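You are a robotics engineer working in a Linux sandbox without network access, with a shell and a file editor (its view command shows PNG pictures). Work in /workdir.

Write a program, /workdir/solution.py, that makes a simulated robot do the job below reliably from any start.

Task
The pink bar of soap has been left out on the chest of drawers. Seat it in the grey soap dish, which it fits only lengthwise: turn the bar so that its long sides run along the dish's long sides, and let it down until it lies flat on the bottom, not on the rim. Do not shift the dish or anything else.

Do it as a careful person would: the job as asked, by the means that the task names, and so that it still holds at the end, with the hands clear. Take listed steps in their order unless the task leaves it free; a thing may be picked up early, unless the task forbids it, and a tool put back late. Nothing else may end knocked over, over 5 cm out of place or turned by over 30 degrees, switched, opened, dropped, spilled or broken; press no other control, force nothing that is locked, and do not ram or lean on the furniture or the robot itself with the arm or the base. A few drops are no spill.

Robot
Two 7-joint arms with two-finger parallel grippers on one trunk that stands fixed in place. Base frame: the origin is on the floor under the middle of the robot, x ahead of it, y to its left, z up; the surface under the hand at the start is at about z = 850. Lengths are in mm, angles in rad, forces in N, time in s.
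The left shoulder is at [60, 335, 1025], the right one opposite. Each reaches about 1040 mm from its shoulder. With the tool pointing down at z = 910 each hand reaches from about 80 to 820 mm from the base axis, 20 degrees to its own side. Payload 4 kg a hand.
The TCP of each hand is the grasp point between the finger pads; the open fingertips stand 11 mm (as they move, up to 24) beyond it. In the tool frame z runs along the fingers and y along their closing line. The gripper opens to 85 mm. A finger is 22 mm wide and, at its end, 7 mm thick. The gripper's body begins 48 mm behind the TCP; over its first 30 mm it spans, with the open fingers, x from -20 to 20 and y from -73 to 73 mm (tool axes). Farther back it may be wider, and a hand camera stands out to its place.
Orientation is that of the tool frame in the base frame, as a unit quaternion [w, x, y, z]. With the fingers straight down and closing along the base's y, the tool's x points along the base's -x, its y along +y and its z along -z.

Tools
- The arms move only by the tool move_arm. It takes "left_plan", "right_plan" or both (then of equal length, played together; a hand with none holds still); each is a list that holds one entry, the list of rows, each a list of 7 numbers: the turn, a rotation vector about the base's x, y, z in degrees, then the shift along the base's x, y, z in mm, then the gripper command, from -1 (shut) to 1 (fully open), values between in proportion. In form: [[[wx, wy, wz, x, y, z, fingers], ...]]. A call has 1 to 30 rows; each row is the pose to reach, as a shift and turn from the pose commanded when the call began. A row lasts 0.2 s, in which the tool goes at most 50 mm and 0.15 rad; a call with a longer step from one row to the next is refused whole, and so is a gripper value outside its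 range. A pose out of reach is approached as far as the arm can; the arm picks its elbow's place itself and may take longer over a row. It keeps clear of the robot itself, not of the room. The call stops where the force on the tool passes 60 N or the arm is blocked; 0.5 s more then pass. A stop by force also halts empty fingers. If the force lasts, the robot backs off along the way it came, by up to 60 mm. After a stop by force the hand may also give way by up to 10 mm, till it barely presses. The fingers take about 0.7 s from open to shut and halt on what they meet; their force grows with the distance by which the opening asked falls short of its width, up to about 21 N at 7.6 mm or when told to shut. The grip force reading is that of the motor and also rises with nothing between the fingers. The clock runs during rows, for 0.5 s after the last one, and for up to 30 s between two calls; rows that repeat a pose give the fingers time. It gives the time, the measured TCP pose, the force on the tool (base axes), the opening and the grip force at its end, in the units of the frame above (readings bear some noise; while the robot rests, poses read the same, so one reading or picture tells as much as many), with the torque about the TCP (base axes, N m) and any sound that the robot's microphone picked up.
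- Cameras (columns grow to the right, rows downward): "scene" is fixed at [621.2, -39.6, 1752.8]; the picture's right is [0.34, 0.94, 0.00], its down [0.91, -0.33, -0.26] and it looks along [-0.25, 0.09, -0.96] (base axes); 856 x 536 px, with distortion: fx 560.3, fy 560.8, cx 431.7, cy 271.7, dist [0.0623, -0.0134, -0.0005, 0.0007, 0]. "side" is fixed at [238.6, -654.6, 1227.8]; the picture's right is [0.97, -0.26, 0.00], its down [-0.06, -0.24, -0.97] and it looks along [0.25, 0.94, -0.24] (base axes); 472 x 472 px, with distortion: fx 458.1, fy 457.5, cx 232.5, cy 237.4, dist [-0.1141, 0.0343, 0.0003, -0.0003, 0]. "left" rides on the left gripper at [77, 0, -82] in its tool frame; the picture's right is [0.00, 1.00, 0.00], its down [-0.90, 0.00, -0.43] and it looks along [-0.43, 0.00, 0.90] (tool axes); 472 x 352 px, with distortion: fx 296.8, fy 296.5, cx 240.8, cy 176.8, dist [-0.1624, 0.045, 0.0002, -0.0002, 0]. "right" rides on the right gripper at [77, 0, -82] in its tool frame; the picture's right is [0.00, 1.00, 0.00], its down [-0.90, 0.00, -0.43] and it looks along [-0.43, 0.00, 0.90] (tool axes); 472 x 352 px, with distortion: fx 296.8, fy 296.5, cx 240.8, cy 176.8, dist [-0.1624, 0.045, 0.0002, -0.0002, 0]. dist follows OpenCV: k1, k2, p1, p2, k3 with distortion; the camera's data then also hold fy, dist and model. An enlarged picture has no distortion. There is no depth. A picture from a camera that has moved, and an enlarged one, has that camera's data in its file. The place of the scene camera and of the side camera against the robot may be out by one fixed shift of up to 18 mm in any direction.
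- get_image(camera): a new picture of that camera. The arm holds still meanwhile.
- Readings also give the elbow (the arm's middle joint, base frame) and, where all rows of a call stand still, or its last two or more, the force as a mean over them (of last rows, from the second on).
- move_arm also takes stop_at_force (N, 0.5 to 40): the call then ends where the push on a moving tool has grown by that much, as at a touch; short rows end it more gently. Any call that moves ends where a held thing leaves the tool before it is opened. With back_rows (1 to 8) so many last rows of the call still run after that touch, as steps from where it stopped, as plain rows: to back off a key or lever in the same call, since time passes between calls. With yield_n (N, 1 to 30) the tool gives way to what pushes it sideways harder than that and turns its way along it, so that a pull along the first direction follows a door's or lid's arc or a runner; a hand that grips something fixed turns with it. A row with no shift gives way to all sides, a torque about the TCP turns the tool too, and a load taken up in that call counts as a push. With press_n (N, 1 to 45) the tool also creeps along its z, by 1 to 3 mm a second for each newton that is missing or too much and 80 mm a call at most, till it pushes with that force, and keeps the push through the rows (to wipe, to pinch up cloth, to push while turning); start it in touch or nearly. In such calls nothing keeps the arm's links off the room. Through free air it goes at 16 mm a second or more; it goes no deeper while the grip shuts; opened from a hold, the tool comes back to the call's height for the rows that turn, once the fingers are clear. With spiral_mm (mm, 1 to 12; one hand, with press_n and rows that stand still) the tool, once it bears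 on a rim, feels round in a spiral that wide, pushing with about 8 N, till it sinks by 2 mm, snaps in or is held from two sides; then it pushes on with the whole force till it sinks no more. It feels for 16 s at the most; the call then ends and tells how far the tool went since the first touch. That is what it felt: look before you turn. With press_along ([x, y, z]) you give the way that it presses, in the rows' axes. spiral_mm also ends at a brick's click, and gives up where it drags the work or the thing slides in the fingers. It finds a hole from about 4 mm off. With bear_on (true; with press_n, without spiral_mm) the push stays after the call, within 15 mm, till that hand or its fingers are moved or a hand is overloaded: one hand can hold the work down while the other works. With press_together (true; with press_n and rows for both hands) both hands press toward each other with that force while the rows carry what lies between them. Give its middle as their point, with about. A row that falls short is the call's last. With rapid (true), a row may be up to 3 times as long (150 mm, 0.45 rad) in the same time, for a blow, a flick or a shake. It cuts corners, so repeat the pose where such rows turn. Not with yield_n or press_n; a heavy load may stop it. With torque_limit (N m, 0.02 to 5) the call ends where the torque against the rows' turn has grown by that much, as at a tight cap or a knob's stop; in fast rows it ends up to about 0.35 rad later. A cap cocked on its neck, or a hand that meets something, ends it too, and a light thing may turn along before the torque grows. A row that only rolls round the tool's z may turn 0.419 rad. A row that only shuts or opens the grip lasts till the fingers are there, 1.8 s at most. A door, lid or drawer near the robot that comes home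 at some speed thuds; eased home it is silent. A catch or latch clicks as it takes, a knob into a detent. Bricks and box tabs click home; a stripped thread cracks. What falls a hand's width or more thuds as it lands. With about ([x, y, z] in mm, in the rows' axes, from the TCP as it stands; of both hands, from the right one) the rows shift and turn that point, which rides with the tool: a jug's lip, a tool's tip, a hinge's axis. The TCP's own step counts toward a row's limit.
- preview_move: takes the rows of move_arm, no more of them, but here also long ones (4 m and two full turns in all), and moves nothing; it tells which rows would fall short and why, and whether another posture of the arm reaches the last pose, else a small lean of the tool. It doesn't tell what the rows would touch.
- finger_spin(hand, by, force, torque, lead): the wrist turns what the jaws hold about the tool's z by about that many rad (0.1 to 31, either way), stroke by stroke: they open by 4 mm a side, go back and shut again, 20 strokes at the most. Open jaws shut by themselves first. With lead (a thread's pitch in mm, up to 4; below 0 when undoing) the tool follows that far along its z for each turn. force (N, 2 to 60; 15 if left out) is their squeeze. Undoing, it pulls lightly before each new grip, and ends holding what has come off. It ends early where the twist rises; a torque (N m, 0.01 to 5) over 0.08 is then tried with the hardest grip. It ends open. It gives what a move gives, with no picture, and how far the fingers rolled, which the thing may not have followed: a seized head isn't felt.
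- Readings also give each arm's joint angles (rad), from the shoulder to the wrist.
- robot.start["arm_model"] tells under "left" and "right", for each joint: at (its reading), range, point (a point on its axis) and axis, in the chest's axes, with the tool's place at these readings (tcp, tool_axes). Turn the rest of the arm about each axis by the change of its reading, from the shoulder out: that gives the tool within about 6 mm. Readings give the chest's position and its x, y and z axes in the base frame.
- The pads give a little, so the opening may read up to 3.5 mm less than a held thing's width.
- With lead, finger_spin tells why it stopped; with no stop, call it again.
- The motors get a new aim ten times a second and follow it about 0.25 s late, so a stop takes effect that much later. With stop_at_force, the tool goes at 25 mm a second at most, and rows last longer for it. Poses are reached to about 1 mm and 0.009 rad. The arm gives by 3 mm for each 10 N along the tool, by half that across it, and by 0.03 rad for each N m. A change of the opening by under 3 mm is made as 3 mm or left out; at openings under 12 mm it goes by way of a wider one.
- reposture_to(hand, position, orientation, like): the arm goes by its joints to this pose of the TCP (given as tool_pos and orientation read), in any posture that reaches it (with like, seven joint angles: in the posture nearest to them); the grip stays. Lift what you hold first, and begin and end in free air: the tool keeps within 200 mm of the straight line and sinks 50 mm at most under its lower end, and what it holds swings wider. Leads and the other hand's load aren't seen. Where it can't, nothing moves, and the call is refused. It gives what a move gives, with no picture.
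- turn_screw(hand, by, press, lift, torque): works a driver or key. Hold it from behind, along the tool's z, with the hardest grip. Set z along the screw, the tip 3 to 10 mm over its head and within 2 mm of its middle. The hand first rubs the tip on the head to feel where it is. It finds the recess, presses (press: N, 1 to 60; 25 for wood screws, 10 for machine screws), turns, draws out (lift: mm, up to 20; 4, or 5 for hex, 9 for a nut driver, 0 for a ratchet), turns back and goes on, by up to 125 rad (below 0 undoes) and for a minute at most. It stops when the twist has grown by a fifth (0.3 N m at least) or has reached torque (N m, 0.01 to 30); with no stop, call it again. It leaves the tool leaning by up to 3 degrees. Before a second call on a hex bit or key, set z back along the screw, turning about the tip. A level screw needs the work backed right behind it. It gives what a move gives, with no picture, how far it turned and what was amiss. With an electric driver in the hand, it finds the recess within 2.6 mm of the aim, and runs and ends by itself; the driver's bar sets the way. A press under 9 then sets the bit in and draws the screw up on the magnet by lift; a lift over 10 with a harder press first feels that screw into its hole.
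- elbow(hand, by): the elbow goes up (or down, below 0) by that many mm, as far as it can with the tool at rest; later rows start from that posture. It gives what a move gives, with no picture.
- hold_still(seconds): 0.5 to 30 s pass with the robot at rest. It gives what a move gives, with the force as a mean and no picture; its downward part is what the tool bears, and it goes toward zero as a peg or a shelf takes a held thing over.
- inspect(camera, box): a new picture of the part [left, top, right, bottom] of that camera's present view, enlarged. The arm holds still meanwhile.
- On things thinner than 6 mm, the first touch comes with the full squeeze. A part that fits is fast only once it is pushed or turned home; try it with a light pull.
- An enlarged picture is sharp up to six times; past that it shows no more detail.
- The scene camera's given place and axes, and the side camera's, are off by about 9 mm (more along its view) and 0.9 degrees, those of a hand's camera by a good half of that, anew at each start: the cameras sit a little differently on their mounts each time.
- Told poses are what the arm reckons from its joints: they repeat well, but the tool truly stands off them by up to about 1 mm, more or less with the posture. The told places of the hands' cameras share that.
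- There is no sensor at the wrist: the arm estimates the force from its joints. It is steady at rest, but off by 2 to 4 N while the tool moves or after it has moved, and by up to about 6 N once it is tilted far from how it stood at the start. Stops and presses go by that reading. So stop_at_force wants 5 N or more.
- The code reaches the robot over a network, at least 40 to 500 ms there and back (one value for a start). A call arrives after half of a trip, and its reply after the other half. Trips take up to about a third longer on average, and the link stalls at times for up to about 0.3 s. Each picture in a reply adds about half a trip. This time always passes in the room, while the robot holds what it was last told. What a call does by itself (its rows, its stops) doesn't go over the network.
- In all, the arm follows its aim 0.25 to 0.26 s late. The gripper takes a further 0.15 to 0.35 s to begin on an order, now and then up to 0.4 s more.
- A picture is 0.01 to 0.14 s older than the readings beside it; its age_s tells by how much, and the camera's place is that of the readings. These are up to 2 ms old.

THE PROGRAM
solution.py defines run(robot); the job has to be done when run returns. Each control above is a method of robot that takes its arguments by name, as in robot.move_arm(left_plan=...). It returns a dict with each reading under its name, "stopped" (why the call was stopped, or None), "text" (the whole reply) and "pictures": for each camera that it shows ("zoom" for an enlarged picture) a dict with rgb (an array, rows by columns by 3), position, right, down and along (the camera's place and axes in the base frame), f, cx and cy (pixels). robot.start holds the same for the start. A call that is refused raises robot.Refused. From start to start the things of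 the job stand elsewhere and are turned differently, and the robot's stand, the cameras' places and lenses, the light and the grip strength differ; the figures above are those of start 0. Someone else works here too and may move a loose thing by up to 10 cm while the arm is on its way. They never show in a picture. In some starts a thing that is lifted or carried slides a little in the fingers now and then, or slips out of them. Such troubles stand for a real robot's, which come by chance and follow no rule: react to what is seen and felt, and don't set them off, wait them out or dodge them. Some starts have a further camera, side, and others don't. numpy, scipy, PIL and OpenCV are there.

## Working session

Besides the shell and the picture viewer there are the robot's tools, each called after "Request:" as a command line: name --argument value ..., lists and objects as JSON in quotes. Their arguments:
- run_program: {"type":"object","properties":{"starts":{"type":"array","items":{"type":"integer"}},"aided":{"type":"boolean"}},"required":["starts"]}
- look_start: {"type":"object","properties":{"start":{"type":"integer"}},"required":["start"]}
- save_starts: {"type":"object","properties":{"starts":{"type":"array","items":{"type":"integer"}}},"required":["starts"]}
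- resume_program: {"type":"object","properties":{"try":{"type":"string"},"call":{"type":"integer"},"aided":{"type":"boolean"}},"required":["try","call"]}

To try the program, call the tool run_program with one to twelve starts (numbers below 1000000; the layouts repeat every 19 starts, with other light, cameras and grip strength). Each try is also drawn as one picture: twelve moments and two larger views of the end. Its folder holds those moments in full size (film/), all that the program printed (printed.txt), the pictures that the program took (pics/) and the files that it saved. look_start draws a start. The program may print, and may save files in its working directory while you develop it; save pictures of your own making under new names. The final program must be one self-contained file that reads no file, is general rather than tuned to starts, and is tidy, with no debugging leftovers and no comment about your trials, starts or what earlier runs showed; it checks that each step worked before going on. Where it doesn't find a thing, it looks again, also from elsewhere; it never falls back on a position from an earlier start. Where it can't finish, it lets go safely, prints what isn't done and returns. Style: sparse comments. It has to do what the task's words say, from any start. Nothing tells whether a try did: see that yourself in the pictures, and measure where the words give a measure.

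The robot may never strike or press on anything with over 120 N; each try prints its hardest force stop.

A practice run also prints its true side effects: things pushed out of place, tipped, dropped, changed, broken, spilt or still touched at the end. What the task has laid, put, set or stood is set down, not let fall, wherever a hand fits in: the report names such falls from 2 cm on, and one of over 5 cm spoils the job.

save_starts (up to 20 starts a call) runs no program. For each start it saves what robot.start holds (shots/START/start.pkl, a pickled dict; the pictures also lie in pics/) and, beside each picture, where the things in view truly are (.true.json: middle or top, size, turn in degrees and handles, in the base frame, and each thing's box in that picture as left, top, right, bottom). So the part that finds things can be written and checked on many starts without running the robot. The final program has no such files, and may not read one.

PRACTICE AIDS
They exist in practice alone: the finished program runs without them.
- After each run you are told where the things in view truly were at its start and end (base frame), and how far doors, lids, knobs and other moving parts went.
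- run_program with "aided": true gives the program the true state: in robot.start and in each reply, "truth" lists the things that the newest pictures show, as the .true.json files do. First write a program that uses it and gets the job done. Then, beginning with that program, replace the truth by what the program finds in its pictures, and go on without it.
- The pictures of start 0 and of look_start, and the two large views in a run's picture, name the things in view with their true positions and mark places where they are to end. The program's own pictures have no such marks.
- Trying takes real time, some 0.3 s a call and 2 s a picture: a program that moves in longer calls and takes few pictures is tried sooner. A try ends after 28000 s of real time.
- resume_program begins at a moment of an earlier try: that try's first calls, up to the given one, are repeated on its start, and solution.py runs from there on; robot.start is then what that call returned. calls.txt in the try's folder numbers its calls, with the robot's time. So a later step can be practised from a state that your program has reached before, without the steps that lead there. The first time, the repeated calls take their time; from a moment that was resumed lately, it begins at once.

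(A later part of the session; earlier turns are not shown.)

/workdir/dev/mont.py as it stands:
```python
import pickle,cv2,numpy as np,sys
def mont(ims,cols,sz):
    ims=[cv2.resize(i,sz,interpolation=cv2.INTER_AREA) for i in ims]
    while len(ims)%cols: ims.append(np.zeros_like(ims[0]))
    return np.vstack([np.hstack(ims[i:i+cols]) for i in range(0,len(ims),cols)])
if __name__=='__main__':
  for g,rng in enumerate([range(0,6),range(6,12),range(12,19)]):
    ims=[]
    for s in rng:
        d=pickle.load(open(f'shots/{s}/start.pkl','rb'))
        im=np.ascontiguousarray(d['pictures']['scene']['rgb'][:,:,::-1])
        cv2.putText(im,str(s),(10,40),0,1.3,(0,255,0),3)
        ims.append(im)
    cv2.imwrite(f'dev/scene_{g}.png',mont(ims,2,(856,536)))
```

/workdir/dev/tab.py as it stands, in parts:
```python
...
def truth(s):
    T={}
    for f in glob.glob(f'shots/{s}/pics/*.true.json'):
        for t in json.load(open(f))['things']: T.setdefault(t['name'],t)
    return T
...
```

View /workdir/dev/m.png

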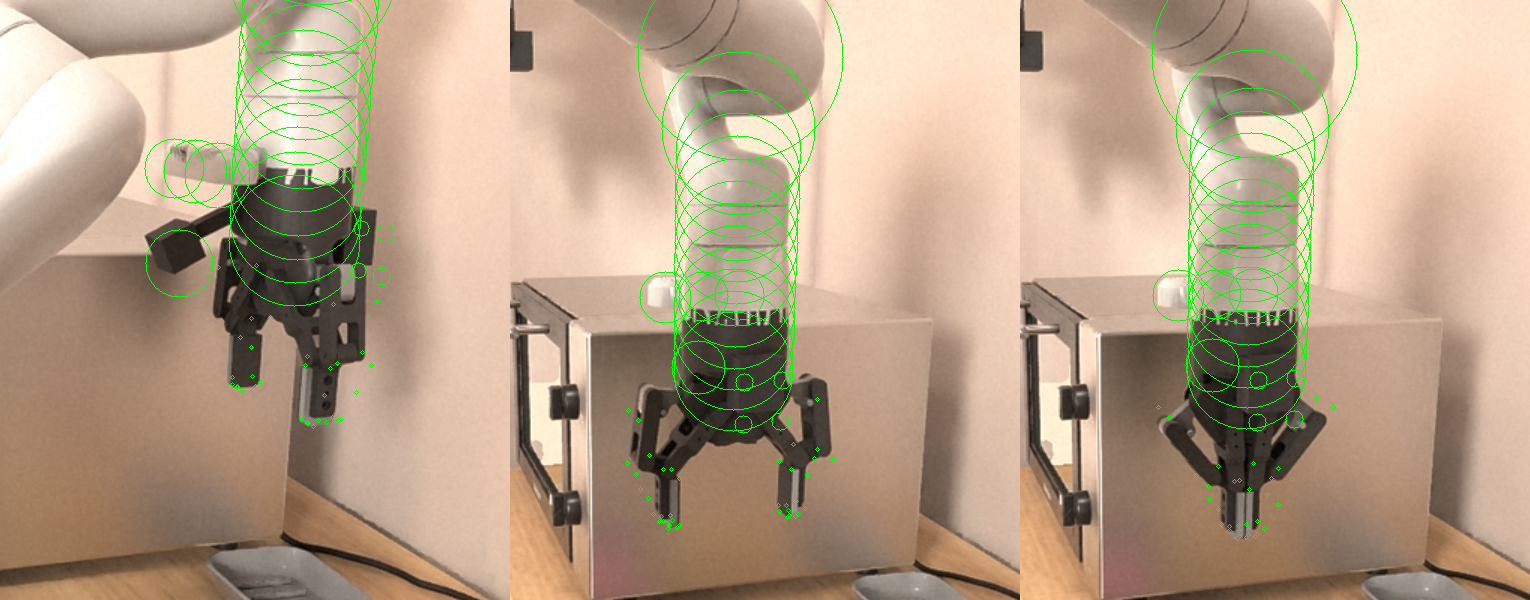

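```bash
cd /workdir; ls; ls dev; ls runs; cat dev/a_head.py dev/c_room.py dev/lib.py dev/cam.py dev/e4.py
```

```text
dev
pics
runs
shots
solution.py
start0
a_head.py
c_room.py
cam.py
ch.py
col.py
e1.py
e2.py
e3.py
e4.py
learn.py
learn2.py
learn3.py
lib.py
m.png
mont.py
mounts.pkl
p0.py
right.png
scene_0.png
scene_1.png
scene_2.png
show.py
tab.py
002_start0
003_start7
004_start7
005_start7
006_start19
006_start20
006_start21
006_start22
006_start23
006_start24
"""Seat the pink bar of soap lengthwise in the grey soap dish.

Lengths are in mm and angles in rad, in the robot's base frame. A pose is (place, rotation matrix).
"""
import itertools

import cv2
import numpy as np
from scipy.ndimage import binary_fill_holes, distance_transform_edt, gaussian_filter1d
from scipy.spatial.transform import Rotation

DEG = np.pi / 180
UP = np.array([0.0, 0.0, 1.0])
DOWN = np.diag([-1.0, 1.0, -1.0])
TOP = 850.0
OVEN_DEPTH, OVEN_WIDTH, OVEN_FOOT, OVEN_TOP = 330.0, 430.0, TOP + 15, TOP + 255
RIM, RIBS = TOP + 24, TOP + 9
CAMERA_PLACE = np.array([77.0, 0.0, -82.0])
CAMERA_AXIS = np.array([-0.43, 0.0, 0.903])


class Setback(Exception):
    """A step did not work out: look again and plan anew."""


def rot(v):
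    return Rotation.from_rotvec(v).as_matrix()


def rotvec(R):
    return Rotation.from_matrix(R).as_rotvec()


def yawed(angle):
    return rot(np.multiply.outer(angle, UP))


def unit(v):
    return v / np.maximum(np.linalg.norm(v, axis=-1, keepdims=True), 1e-9)


def swing(a, b):
    """Rotation vector of the shortest turn from direction a to direction b."""
    a, b = unit(a), unit(b)
    return unit(np.cross(a, b)) * np.arccos(np.clip(np.sum(a * b, -1, keepdims=True), -1, 1))


def lean_and_yaw(R):
    lean = swing(UP, R[:, 2])
    flat = rot(-lean) @ R
    return lean, np.arctan2(flat[1, 0], flat[0, 0])


def wrap(angle, period=2 * np.pi):
    return (angle + period / 2) % period - period / 2


def placed(points, pose):
    return points @ np.swapaxes(pose[1], -1, -2) + np.asarray(pose[0])[..., None, :]


def compose(a, b):
    return a[0] + a[1] @ b[0], a[1] @ b[1]


def inverse(pose):
    return -pose[1].T @ pose[0], pose[1].T


# ---------------------------------------------------------------- clearance

def fingertip(width):
    """How far the fingertips stand beyond the TCP at this opening."""
    return np.sqrt(57.5 ** 2 - (width / 2 - 5.5) ** 2) - 33


def finger_points(width):
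    """Corners of the finger on the tool's +y side, from the pad's tip up to the knuckle."""
    inner, tip = width / 2, fingertip(width)
    corners = [(7, inner, tip), (7, inner + 7, tip), (11, inner, tip - 3), (11, inner + 7, tip - 3),
               (8, inner + 14, tip - 6), (11, inner, tip - 38), (11, inner + 23, tip - 25),
               (14, inner + 32, tip - 44), (19, inner + 14, tip - 48), (15, 61 + width / 7, -72)]
    return np.array([(s * x, y, z) for x, y, z in corners for s in (-1, 1)])


def hand_spheres(width):
    """The hand as rows of (x, y, z, radius) in the tool frame; radius 0 marks the fingers."""
    finger = finger_points(width)
    fingers = np.pad(np.vstack([finger, finger * [1, -1, 1]]), ((0, 0), (0, 1)))
    wrist = [(0, 0, -z, 43) for z in range(-0 + 100, 260, 15)] + [(0, 0, -265, 52), (0, 0, -310, 68)]
    plug_box = [(-58, y, z, 6) for y in (-13, 13) for z in (-76, -104)]
    cameras = [(80, 0, -88, 22)] + [(72, y, -145, 20) for y in (-30, 0, 30)]
    return np.vstack([fingers, wrist, plug_box, cameras])

import numpy as np, pickle
from scipy.spatial.transform import Rotation as Rot
DOWN = np.diag([-1.0, 1.0, -1.0])
def Rz(d): return Rot.from_euler('z', d, degrees=True).as_matrix()
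def Rv(v): return Rot.from_rotvec(v, degrees=True).as_matrix()
class B:
    def __init__(s, robot):
        s.r = robot; s.last = robot.start; s.g = {'left': 1.0, 'right': 1.0}; s.log = []
    def pose(s, h):
        q = s.last[h + '_orientation']
        return np.array(s.last[h + '_tool_pos']), Rot.from_quat([q[1], q[2], q[3], q[0]]).as_matrix()
    def rows(s, h, p, R, g=None, mm=40, rad=0.13):
        p0, R0 = s.pose(h)
        R = R0 if R is None else R
        w = Rot.from_matrix(R @ R0.T).as_rotvec(); d = np.array(p) - p0
        n = int(max(1, np.ceil(np.linalg.norm(d) / mm), np.ceil(np.linalg.norm(w) / rad)))
        if g is not None: s.g[h] = g
        return [[*map(float, np.degrees(w) * k / n), *map(float, d * k / n), s.g[h]] for k in range(1, n + 1)]
    def go(s, h, p, R=None, g=None, mm=40, **kw):
        rows = s.rows(h, p, R, g, mm)
        s.last = s.r.move_arm(**{h + '_plan': [rows]}, **kw)
        print('go', h, np.round(p, 1), '->', s.last[h + '_tool_pos'], s.last[h+'_ft_force'], s.last[h+'_gripper_width'], s.last['stopped'], list(s.last.get('pictures', {})), s.last['time'])
        return s.last
    def pic(s, cam, box=None, tag=''):
        r = s.r.get_image(camera=cam) if box is None else s.r.inspect(camera=cam, box=box)
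        p = r['pictures'][cam if box is None else 'zoom']
        s.log.append(dict(tag=tag, cam=cam, box=box, pic=p, last={k: v for k, v in s.last.items() if k != 'pictures'}, truth=r.get('truth')))
        return r
    def save(s): pickle.dump(s.log, open('log.pkl', 'wb'))
def thing(r, name):
    t = r['truth']
    if isinstance(t, dict): t = t.get('things', t)
    return next(x for x in t if x['name'] == name)
import numpy as np, cv2
def KD(p): return np.array([[p['f'],0,p['cx']],[0,p.get('fy',p['f']),p['cy']],[0,0,1.]]), np.array(p.get('dist',np.zeros(5)),float)
def axes(p): return np.array([p['right'],p['down'],p['along']],float)
def proj(p,X):
    K,D=KD(p); c=(np.atleast_2d(X)-p['position'])@axes(p).T
    return cv2.projectPoints(c.astype(float),np.zeros(3),np.zeros(3),K,D)[0].reshape(-1,2)
def ray(p,uv):
    K,D=KD(p); n=cv2.undistortPoints(np.array(uv,float).reshape(-1,1,2),K,D).reshape(-1,2)
    return np.c_[n,np.ones(len(n))]@axes(p)
def hit(p,uv,val,ax=2):
    d=ray(p,uv); return p['position']+d*((val-p['position'][ax])/d[:,ax])[:,None]
def tri(obs):
    A=np.zeros((3,3));b=np.zeros(3)
    for p,uv in obs:
        d=ray(p,uv)[0]; d/=np.linalg.norm(d); M=np.eye(3)-np.outer(d,d); A+=M; b+=M@p['position']
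    return np.linalg.solve(A,b)
def zoom(b, p, X, half, tag):
    c = (X - p['position']) @ axes(p).T
    if c[2] < 30 or abs(c[0] / c[2]) > 1 or abs(c[1] / c[2]) > .8: return
    u, v = proj(p, X)[0]; h = half * p['f'] / c[2]; H, W = p['rgb'].shape[:2]
    box = [int(max(0, u - h)), int(max(0, v - h * .8)), int(min(W, u + h)), int(min(H, v + h * .8))]
    if box[2] - box[0] > h * 1.3 and box[3] - box[1] > h: b.pic('right', box, tag=tag)
def aim(cam, target, yaw):
    R0 = Rz(yaw) @ DOWN
    a = R0 @ [-0.43, 0, 0.903]; d = (target - cam) / np.linalg.norm(target - cam)
    w = np.cross(a, d); R = Rot.from_rotvec(w / np.linalg.norm(w) * np.arcsin(np.linalg.norm(w))).as_matrix() @ R0
    return cam - R @ [77, 0, -82], R
def reach(p, R): return np.linalg.norm(p - 309 * R[:, 2] - [60, -335, 1025])
def run(robot):
    b = B(robot)
    soap = np.array(thing(robot.start, 'bar of soap')['centre']); dish = np.array(thing(robot.start, 'soap dish')['centre'])
    p, R = b.pose('left')
    b.go('left', [p[0], p[1], max(p[2], 1190)]); b.go('left', [p[0], max(p[1], soap[1] + 280), 1200]); print(b.last['left_elbow'])
    p, R = b.pose('right'); b.go('right', [p[0], p[1], max(p[2], 1160)])
    b.pic('scene', tag='scene')
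    mid = (soap + dish) / 2
    for tag, tgt, off, yaw in (('A', soap + [70, 0, 0], [-170, -60], 0), ('B', dish, [-170, -60], 0), ('C', mid, [-20, -10], -100)):
        cam = np.array([tgt[0] + off[0], tgt[1] + off[1], 1250.])
        while reach(*aim(cam, tgt, yaw)) > 700: cam[:2] -= 10 * (cam[:2] - [60, -335]) / np.linalg.norm(cam[:2] - [60, -335])
        b.go('right', *aim(cam, tgt, yaw))
        P = b.pic('right', tag=tag)['pictures']['right']
        zoom(b, P, soap, 70, tag + 'soap'); zoom(b, P, dish, 95, tag + 'dish')
        if tag == 'A':
            p, R = b.pose('right')
            for s in (-1, 1): zoom(b, P, p + R @ [0, 47 * s, -5], 24, 'finger')
    b.save()
```

```bash
cd /workdir; cat dev/p0.py; cat dev/learn.py; cat dev/tab.py dev/show.py; cat shots/0/pics/*scene*.true.json | head -c 2500
```

```text
import numpy as np, cv2
from scipy.spatial.transform import Rotation as Rot
from scipy.ndimage import map_coordinates
def rot(v): return cv2.Rodrigues(np.asarray(v, float))[0]
def rz(a): return rot([0, 0, a])
class View:
    def __init__(s, pic, mount=np.zeros(6), wood=(0.28, -0.32)):
        s.pic = pic; s.rgb = pic['rgb']; s.h, s.w = s.rgb.shape[:2]
        s.f = np.array([pic['f'], pic.get('fy', pic['f'])]); s.c = np.array([pic['cx'], pic['cy']])
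        s.dist = np.array(pic.get('dist', np.zeros(5)), float)
        s.mount(mount)
        g = np.log(cv2.GaussianBlur(s.rgb.astype(np.float32), (0, 0), 0.8) + 3)
        ch = np.dstack([g[..., 0] - g[..., 1], g[..., 2] - g[..., 1]])
        flat = ch[::3, ::3].reshape(-1, 2); wood = np.array(wood)
        for _ in range(5):
            near = flat[np.linalg.norm(flat - wood, axis=1) < 0.09]
            if len(near) > 300: wood = near.mean(0)
        s.wood = wood
        s.col = np.dstack([ch - wood, g[..., 1]]).astype(np.float32)
    def mount(s, m):
        A = np.array([s.pic['right'], s.pic['down'], s.pic['along']], float)
        s.R = rot(m[:3]) @ A; s.t = np.array(s.pic['position']) + m[3:] @ A
    def project(s, X):
        p = (X - s.t) @ s.R.T
        z = np.maximum(p[..., 2], 1e-3); x, y = p[..., 0] / z, p[..., 1] / z
        r2 = x * x + y * y; k1, k2, p1, p2, k3 = s.dist
        r2 = np.minimum(r2, 2.0)
        k = 1 + r2 * (k1 + r2 * (k2 + r2 * k3))
        return np.stack([x * k + 2 * p1 * x * y + p2 * (r2 + 2 * x * x), y * k + p1 * (r2 + 2 * y * y) + 2 * p2 * x * y], -1) * s.f + s.c
    def sample(s, img, uv):
        return cv2.remap(img, uv[..., 0].astype(np.float32), uv[..., 1].astype(np.float32), cv2.INTER_LINEAR, borderMode=cv2.BORDER_REPLICATE)
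    def inside(s, uv, m=2): return (uv[..., 0] > m) & (uv[..., 1] > m) & (uv[..., 0] < s.w - 1 - m) & (uv[..., 1] < s.h - 1 - m)
def outline(v, X, n=90):
    uv = v.project(X); i = cv2.convexHull(uv.astype(np.float32), returnPoints=False)[:, 0]; i = np.r_[i, i[0]]
    d = np.diff(uv[i], axis=0); L = np.linalg.norm(d, axis=1); s = np.r_[0, np.cumsum(L)]
    t = (np.arange(n) + .5) / n * s[-1]; k = np.searchsorted(s, t) - 1; f = (t - s[k]) / L[k]
    N = np.c_[d[k, 1], -d[k, 0]] / L[k, None]
    return i[k], i[k + 1], f, N
from scipy.ndimage import gaussian_filter1d
def edges(v, uv, N, colour, span):
    tint = v.col[..., 0] + v.col[..., 1] if colour[0] > 0 else v.col[..., 1] - v.col[..., 0]
    img = np.dstack([tint, np.log(v.rgb.astype(np.float32) + 12)])
    t = np.arange(-span - 8, span + 8.01, 0.5); r = np.arange(len(uv))
    P = uv[:, None] + N[:, None] * t[None, :, None]
    T = np.c_[-N[:, 1], N[:, 0]][:, None]
    C = sum(v.sample(img, P + T * k) for k in (-2, -1, 0, 1, 2)) / 5
    drop = -gaussian_filter1d(C[..., 0], 4, axis=1, order=1) * 10
    drop[:, abs(t) > span + 2] = 0
    G = gaussian_filter1d(C[..., 1:], 1.5, axis=1, order=1)
    mean = G.mean(-1, keepdims=True)
    sharp = np.linalg.norm(G - 0.7 * mean, axis=-1)
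    j = drop.argmax(1); strength = drop[r, j]
    j = np.clip((sharp * np.exp(-0.5 * ((t - t[j, None] - 0.5) / 2.0) ** 2)).argmax(1), 1, len(t) - 2)
    y0, y1, y2 = sharp[r, j - 1], sharp[r, j], sharp[r, j + 1]
    off = t[j] + 0.5 * np.clip(0.5 * (y0 - y2) / np.minimum(y0 - 2 * y1 + y2, -1e-6), -1, 1)
    E = uv + N * off[:, None]
    return E, strength * v.inside(E, 4), None
def rrect(a, b, r, n=12):
    t = np.linspace(0, np.pi / 2, n); q = np.c_[a - r + r * np.cos(t), b - r + r * np.sin(t)]
    return np.vstack([q, (q * [-1, 1])[::-1], -q, (q * [1, -1])[::-1]])
def sell(a, b, e, n=64):
    t = (np.arange(n) + .5) / n * 2 * np.pi; r = (abs(np.cos(t)) ** e + abs(np.sin(t)) ** e) ** (-1 / e)
    return np.c_[a * r * np.cos(t), b * r * np.sin(t)]
def ring(q, z): return np.c_[q, np.full(len(q), z)]
def dish_shape(p): # a,b,r top; a,b,r bottom; top z; lip
    return np.vstack([ring(rrect(*p[:3]), p[6]), ring(rrect(*p[:3]), p[6] - p[7]), ring(rrect(*p[3:6]), -12)])
def soap_shape(p): # a,b,c,e section,x0,e cap y,e cap z
    t = np.linspace(0, np.pi / 2, 9); out = []
    for u in np.sin(t) ** (2 / 2.3):
        u = min(u, .9995)
        q = sell(p[1] * (1 - u ** p[5]) ** (1 / p[5]), p[2] * (1 - u ** p[6]) ** (1 / p[6]), p[3], 48)
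        for sg in (-1, 1): out.append(np.c_[np.full(len(q), sg * (p[4] + (p[0] - p[4]) * u)), q])
    return np.vstack(out)
SOAPC = np.array([0.17, 0.36]); DISHC = np.array([-0.18, 0.25])
import pickle,glob,sys,re
from p0 import *
from tab import truth
from scipy.optimize import least_squares
np.set_printoptions(precision=2,suppress=True,linewidth=200)
runs=sorted(glob.glob('runs/006_*'))
dp=np.array([62.5,45,22,52,35,14,12,1.]); sp=np.array([43.5,28.5,15,3.5,2.5,20,20.])
data=[]
for r in runs:
    L=pickle.load(open(r+'/log.pkl','rb')); T={t['name']:t for l in L for t in l['truth']}
    P={k:np.r_[T[n]['centre'],np.radians(T[n]['yaw'])] for k,n in (('soap','bar of soap'),('dish','soap dish'))}
    data.append(dict(views=[(l['tag'][1:],View(l['pic'])) for l in L if l['tag'][1:] in P],P=P,x=np.zeros(12)))
def world(D,k,x,shape):
    d=x[6:9] if k=='soap' else x[9:12]; p=D['P'][k]
    return shape@rz(p[3]+d[2]/57.3).T+p[:3]+[d[0],d[1],0]
def mnt(x): return np.r_[x[:3]/57.3,x[3:6]]
def res(D,x,sh):
    o=[]
    for (k,v),(i,j,f,N,E,w,sc) in zip(D['views'],D['obs']):
        v.mount(mnt(x)); X=world(D,k,x,sh[k]); X=X[i]*(1-f[:,None])+X[j]*f[:,None]
        o.append(w*np.sum((v.project(X)-E)*N,1)/sc/0.5)
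    return np.concatenate(o+[x[:3]/.5,x[3:6]/4,x[6:]/.3])
for it,span in enumerate((10,8,5,3,2,2,2,2)):
    sh=dict(soap=soap_shape(sp),dish=dish_shape(dp))
    for D in data:
        D['obs']=[]
        for k,v in D['views']:
            v.mount(mnt(D['x'])); X=world(D,k,D['x'],sh[k]); i,j,f,N=outline(v,X)
            sc=v.f[0]/((X.mean(0)-v.t)@v.R[2])
            E,s,b=edges(v,v.project(X[i]*(1-f[:,None])+X[j]*f[:,None]),N,SOAPC if k=='soap' else DISHC,span*sc)
            D['obs'].append((i,j,f,N,E,(s>.12)*1.,sc))
    if it<3:
        for D in data: D['x']=least_squares(lambda x:res(D,x,sh),D['x'],loss='cauchy',f_scale=span/2).x
    else:
        def F(z):
            sh=dict(soap=soap_shape(z[8:15]),dish=dish_shape(z[:8]))
            return np.concatenate([res(D,z[15+12*n:27+12*n],sh) for n,D in enumerate(data)]+[(z[:15]-np.r_[dp,sp])/3,[(z[6]-12)/.2,(z[10]-15)/.2]])
        z=least_squares(F,np.concatenate([dp,sp]+[D['x'] for D in data]),loss='cauchy',max_nfev=6).x
        dp,sp=z[:8],z[8:15]
        for n,D in enumerate(data): D['x']=z[15+12*n:27+12*n]
        print(dp,sp)
sh=dict(soap=soap_shape(sp),dish=dish_shape(dp))
ims=[]
for D in data:
    print(D['x'],np.median(abs(res(D,D['x'],sh)))*.5)
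    for (k,v),o in zip(D['views'],D['obs']):
        im=np.ascontiguousarray(v.rgb[:,:,::-1]); h=cv2.convexHull(v.project(world(D,k,D['x'],sh[k])).astype(np.float32))
        cv2.polylines(im,[(h*16).astype(int)],True,(0,255,0),1,cv2.LINE_AA,4)
        for e,w in zip(o[4],o[5]): cv2.circle(im,tuple((e*16).astype(int)),24,(255,0,0) if w else (0,0,255),-1,cv2.LINE_AA,4)
        ims.append(im)
from mont import mont
cv2.imwrite('dev/m.png',mont(ims[::3][:8],4,(472,352)))
pickle.dump({r:mnt(D['x']) for r,D in zip(runs,data)},open('dev/mounts.pkl','wb'))
import pickle,json,glob,sys
def truth(s):
    T={}
    for f in glob.glob(f'shots/{s}/pics/*.true.json'):
        for t in json.load(open(f))['things']: T.setdefault(t['name'],t)
    return T
if __name__=='__main__':
  for s in map(int,sys.argv[1:]):
    d=pickle.load(open(f'shots/{s}/start.pkl','rb'))
    T=truth(s)
    a=T.get('bar of soap');b=T.get('soap dish')
    f=lambda t: (t['centre'],t['size'],t['yaw']) if t else None
    print(s,'soap',f(a),'dish',f(b),'L',d['left_tool_pos'],'R',d['right_tool_pos'],list(d['pictures']), d['chest position'])
import pickle,cv2,numpy as np,sys
from mont import mont
L=pickle.load(open(sys.argv[1]+'/log.pkl','rb'))
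idx=[int(a) for a in sys.argv[2:]] or range(len(L))
ims=[]
for i in idx:
    l=L[i]; im=np.ascontiguousarray(l['pic']['rgb'][:,:,::-1])
    k=min(472/im.shape[1],352/im.shape[0]); im=cv2.resize(im,None,fx=k,fy=k,interpolation=cv2.INTER_AREA)
    c=np.zeros((352,472,3),np.uint8); c[:im.shape[0],:im.shape[1]]=im[:352,:472]; cv2.putText(c,f"{i} {l['tag']}",(5,20),0,.6,(0,255,0),2); ims.append(c)
cv2.imwrite('dev/m.png',mont(ims,min(len(ims),4),(472,352)))
{"time_s": 0.0, "things": [{"name": "bar of soap", "centre": [411.0, 73.0, 865.0], "size": [87.0, 57.0, 30.0], "yaw": -3.0, "tilt": 0, "foot_top_z": [850.0, 880.0], "box": [432, 270, 473, 323]}, {"name": "soap dish", "centre": [670.0, 33.0, 862.0], "size": [125.0, 90.0, 24.0], "yaw": -91.0, "tilt": 0, "foot_top_z": [850.0, 874.0], "box": [444, 424, 534, 504]}, {"name": "mini oven temperature dial", "centre": [383.0, 158.0, 1042.0], "handles": [[384.0, 158.0, 1042.0]], "moves": "turns", "axis": [1.0, 0.0, 0.0], "pivot": [393.0, 158.0, 1042.0], "now": -0.0, "shut_open": [0.0, 270.0], "box": [501, 211, 511, 220]}, {"name": "mini oven door", "centre": [397.0, 379.0, 993.0], "handles": [[353.0, 382.0, 1088.0]], "moves": "turns", "axis": [0.0, -1.0, 0.0], "pivot": [397.0, 340.0, 872.0], "now": -0.0, "shut_open": [0.0, 88.0], "box": [548, 104, 810, 212]}, {"name": "mini oven timer dial", "centre": [383.0, 158.0, 944.0], "handles": [[384.0, 158.0, 944.0]], "moves": "turns", "axis": [1.0, 0.0, 0.0], "pivot": [393.0, 158.0, 944.0], "now": 0.0, "shut_open": [0.0, 270.0]}, {"name": "polymer clay bear", "centre": [451.0, -106.0, 857.0], "size": [45.0, 37.0, 6.0], "yaw": -100.0, "tilt": 0, "foot_top_z": [854.0, 860.0], "box": [342, 345, 372, 370]}, {"name": "small baking tin", "centre": [450.0, -71.0, 857.0], "size": [170.0, 130.0, 14.0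], "yaw": 90.0, "tilt": 0, "foot_top_z": [850.0, 864.0], "box": [315, 296, 439, 405]}, {"name": "polymer clay heart", "centre": [449.0, -36.0, 857.0], "size": [40.0, 34.0, 6.0], "yaw": -100.0, "tilt": 0, "foot_top_z": [854.0, 860.0], "box": [386, 331, 411, 353]}, {"name": "dial", "centre": [650.0, -201.0, 898.0], "moves": "turns", "axis": [0.0, 0.0, -1.0], "pivot": [650.0, -201.0, 889.0], "now": 0.0, "shut_open": [0.0, 355.0], "box": [308, 486, 354, 536]}, {"name": "kitchen timer", "centre": [650.0, -201.0, 867.0], "size": [62.0, 62.0, 34.0], "yaw": -90.0, "tilt": 0, "foot_top_z": [850.0, 884.0], "box": [326, 484, 358, 523]}, {"name": "mini oven plug", "centre": [838.0, -50.0, 1050.0], "size": [36.0, 40.0, 43.0], "yaw": -90.0, "tilt": 90, "foot_top_z": [1030.0, 1070.0]}, {"name": "top chest drawer", "centre": [510.0, 150.0, 721.0], "handles": [[318.0, 377.0, 742.0], [318.0, -77.0, 742.0]], "moves": "slides", "axis": [-1.0, 0.0, 0.0], "now": 0.0, "shut_open": [0.0, 393.0]}]}
```

View /workdir/start0/pics/000_scene.png

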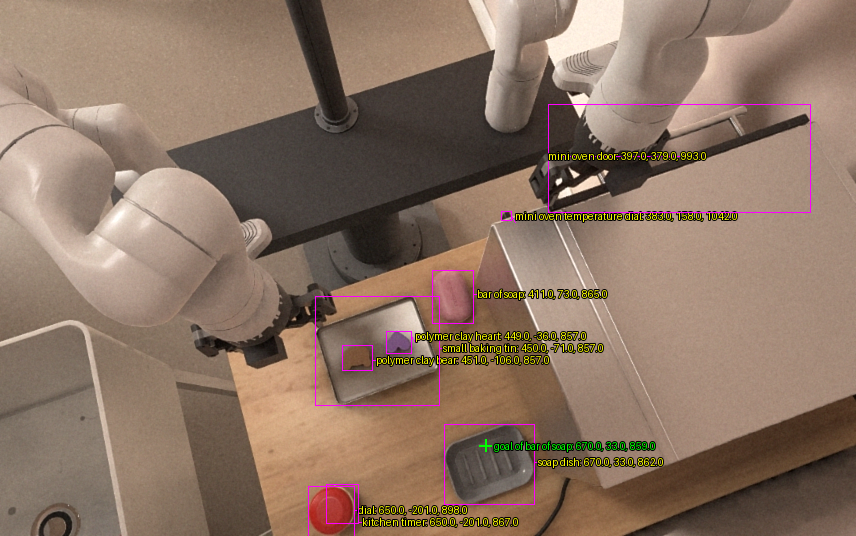

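```bash
cd /workdir; cat dev/mont.py; python3 - <<'E'
import sys; sys.path.insert(0,'dev')
from tab import truth
import pickle
for s in range(19):
    T=truth(s)
    f=lambda n:(f"{T[n]['centre'][0]:.0f},{T[n]['centre'][1]:.0f},{T[n].get('yaw',0):.0f}" if n in T else '-')
    d=pickle.load(open(f'shots/{s}/start.pkl','rb'))
    print(s,'soap',f('bar of soap'),'dish',f('soap dish'),'tin',f('small baking tin'),'timer',f('kitchen timer'),'dial',f('mini oven temperature dial'),'L',d['left_tool_pos'],'R',d['right_tool_pos'],'scene',d['pictures']['scene']['position'])
E
python3 dev/show.py runs/006_start19; nproc
```

```text
import pickle,cv2,numpy as np,sys
def mont(ims,cols,sz):
    ims=[cv2.resize(i,sz,interpolation=cv2.INTER_AREA) for i in ims]
    while len(ims)%cols: ims.append(np.zeros_like(ims[0]))
    return np.vstack([np.hstack(ims[i:i+cols]) for i in range(0,len(ims),cols)])
if __name__=='__main__':
  for g,rng in enumerate([range(0,6),range(6,12),range(12,19)]):
    ims=[]
    for s in rng:
        d=pickle.load(open(f'shots/{s}/start.pkl','rb'))
        im=np.ascontiguousarray(d['pictures']['scene']['rgb'][:,:,::-1])
        cv2.putText(im,str(s),(10,40),0,1.3,(0,255,0),3)
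        ims.append(im)
    cv2.imwrite(f'dev/scene_{g}.png',mont(ims,2,(856,536)))
0 soap 411,73,-3 dish 670,33,-91 tin 450,-71,90 timer 650,-201,-90 dial 383,158,0 L [393.4, 237.9, 1137.1] R [429.7, -163.7, 1092.7] scene [ 621.2  -39.6 1752.8]
1 soap 376,55,75 dish 557,0,143 tin 380,-100,90 timer 580,-230,-90 dial 383,158,0 L [419.5, 187.8, 1142.8] R [364.1, -94.3, 1173.0] scene [ 492.2   36.6 1767.3]
2 soap 477,73,-100 dish 641,-68,154 tin 482,-100,90 timer - dial 383,158,0 L [344.4, 151.6, 1182.0] R [348.8, -141.1, 1186.9] scene [ 583.4 -245.1 1725.2]
3 soap 605,115,-74 dish 753,-148,149 tin 420,-50,90 timer 620,-180,-90 dial 383,209,0 L [421.9, 183.5, 1143.8] R [435.3, -147.8, 1120.1] scene [ 417.3  -82.4 1779.2]
4 soap 449,93,-20 dish 586,-57,-31 tin 391,-50,90 timer 591,-180,-90 dial 383,208,0 L [418.4, 191.9, 1123.5] R [351.5, -133.7, 1155.2] scene [ 624.2   40.1 1749.2]
5 soap 657,64,-36 dish 798,-62,101 tin 614,-100,90 timer - dial 583,159,0 L [336.7, 168.3, 1174.1] R [351.1, -135.3, 1161.0] scene [ 449.5  153.6 1764. ]
6 soap 562,324,73 dish 660,150,90 tin 530,150,90 timer 730,20,-90 dial 433,409,0 L [395.1, 373.8, 1187.9] R [374.5, -31.3, 1090.5] scene [ 312.5  137.  1704.4]
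7 soap 561,178,-20 dish 555,44,106 tin 389,0,90 timer 589,-130,-90 dial 383,259,0 L [367.4, 276.2, 1138.5] R [454.7, -67.9, 1106.5] scene [ 712.3   89.4 1662.6]
8 soap 537,277,14 dish 653,100,90 tin 523,100,90 timer 723,-30,-90 dial 382,359,0 L [428.8, 334.4, 1139.9] R [456.1, -59.9, 1115.9] scene [ 554.6  267.  1712.4]
9 soap 667,71,-17 dish 652,-50,90 tin 522,-50,90 timer 722,-180,-90 dial 383,209,0 L [419.8, 187.7, 1157.5] R [428.9, -168.0, 1099.7] scene [ 617.1  -42.2 1706.2]
10 soap 424,156,100 dish 578,-8,142 tin 370,0,90 timer 570,-130,-90 dial 333,259,0 L [330.2, 180.5, 1195.1] R [362.6, -97.9, 1139.8] scene [ 409.5  -45.5 1763.5]
11 soap 381,122,130 dish 595,-48,14 tin 400,-80,90 timer 600,-210,-90 dial 333,209,0 L [411.8, 204.8, 1165.4] R [439.3, -136.6, 1102.1] scene [ 499.7  -75.3 1779.6]
12 soap 424,98,-149 dish 582,16,144 tin 339,-50,90 timer 539,-180,-90 dial 333,209,0 L [392.6, 238.9, 1154.9] R [349.0, -140.9, 1168.9] scene [ 578.5   59.6 1743. ]
13 soap 403,73,-49 dish 567,46,-27 tin 398,-100,90 timer 598,-230,-90 dial 383,158,0 L [383.7, 254.0, 1143.3] R [445.3, -114.5, 1108.3] scene [ 144.9  -43.5 1703. ]
14 soap 506,113,10 dish 578,-22,-167 tin 400,-36,90 timer 600,-166,-90 dial 333,258,0 L [337.6, 166.7, 1195.1] R [354.2, -126.8, 1189.7] scene [ 639.1 -182.6 1667.4]
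15 soap 326,98,165 dish 698,-99,25 tin 400,-82,90 timer 600,-212,-90 dial 333,208,0 L [348.1, 141.7, 1170.7] R [417.4, -193.8, 1092.4] scene [ 344.4   -7.7 1857.1]
16 soap 370,29,114 dish 648,-30,177 tin 498,-100,90 timer 698,-230,-90 dial 383,158,0 L [354.5, 123.3, 1195.1] R [438.8, -137.5, 1136.8] scene [ 687.5  -66.6 1744.2]
17 soap 505,55,125 dish 663,-103,94 tin 508,-100,90 timer 708,-230,-90 dial 383,159,0 L [348.5, 142.1, 1195.1] R [408.7, -211.7, 1162.6] scene [ 537.6 -145.3 1751.5]
18 soap 572,102,-4 dish 601,-12,103 tin 400,-26,90 timer 600,-156,-90 dial 333,209,0 L [345.1, 148.9, 1194.6] R [424.7, -176.2, 1131.7] scene [ 568.3 -101.2 1714.6]
2
```

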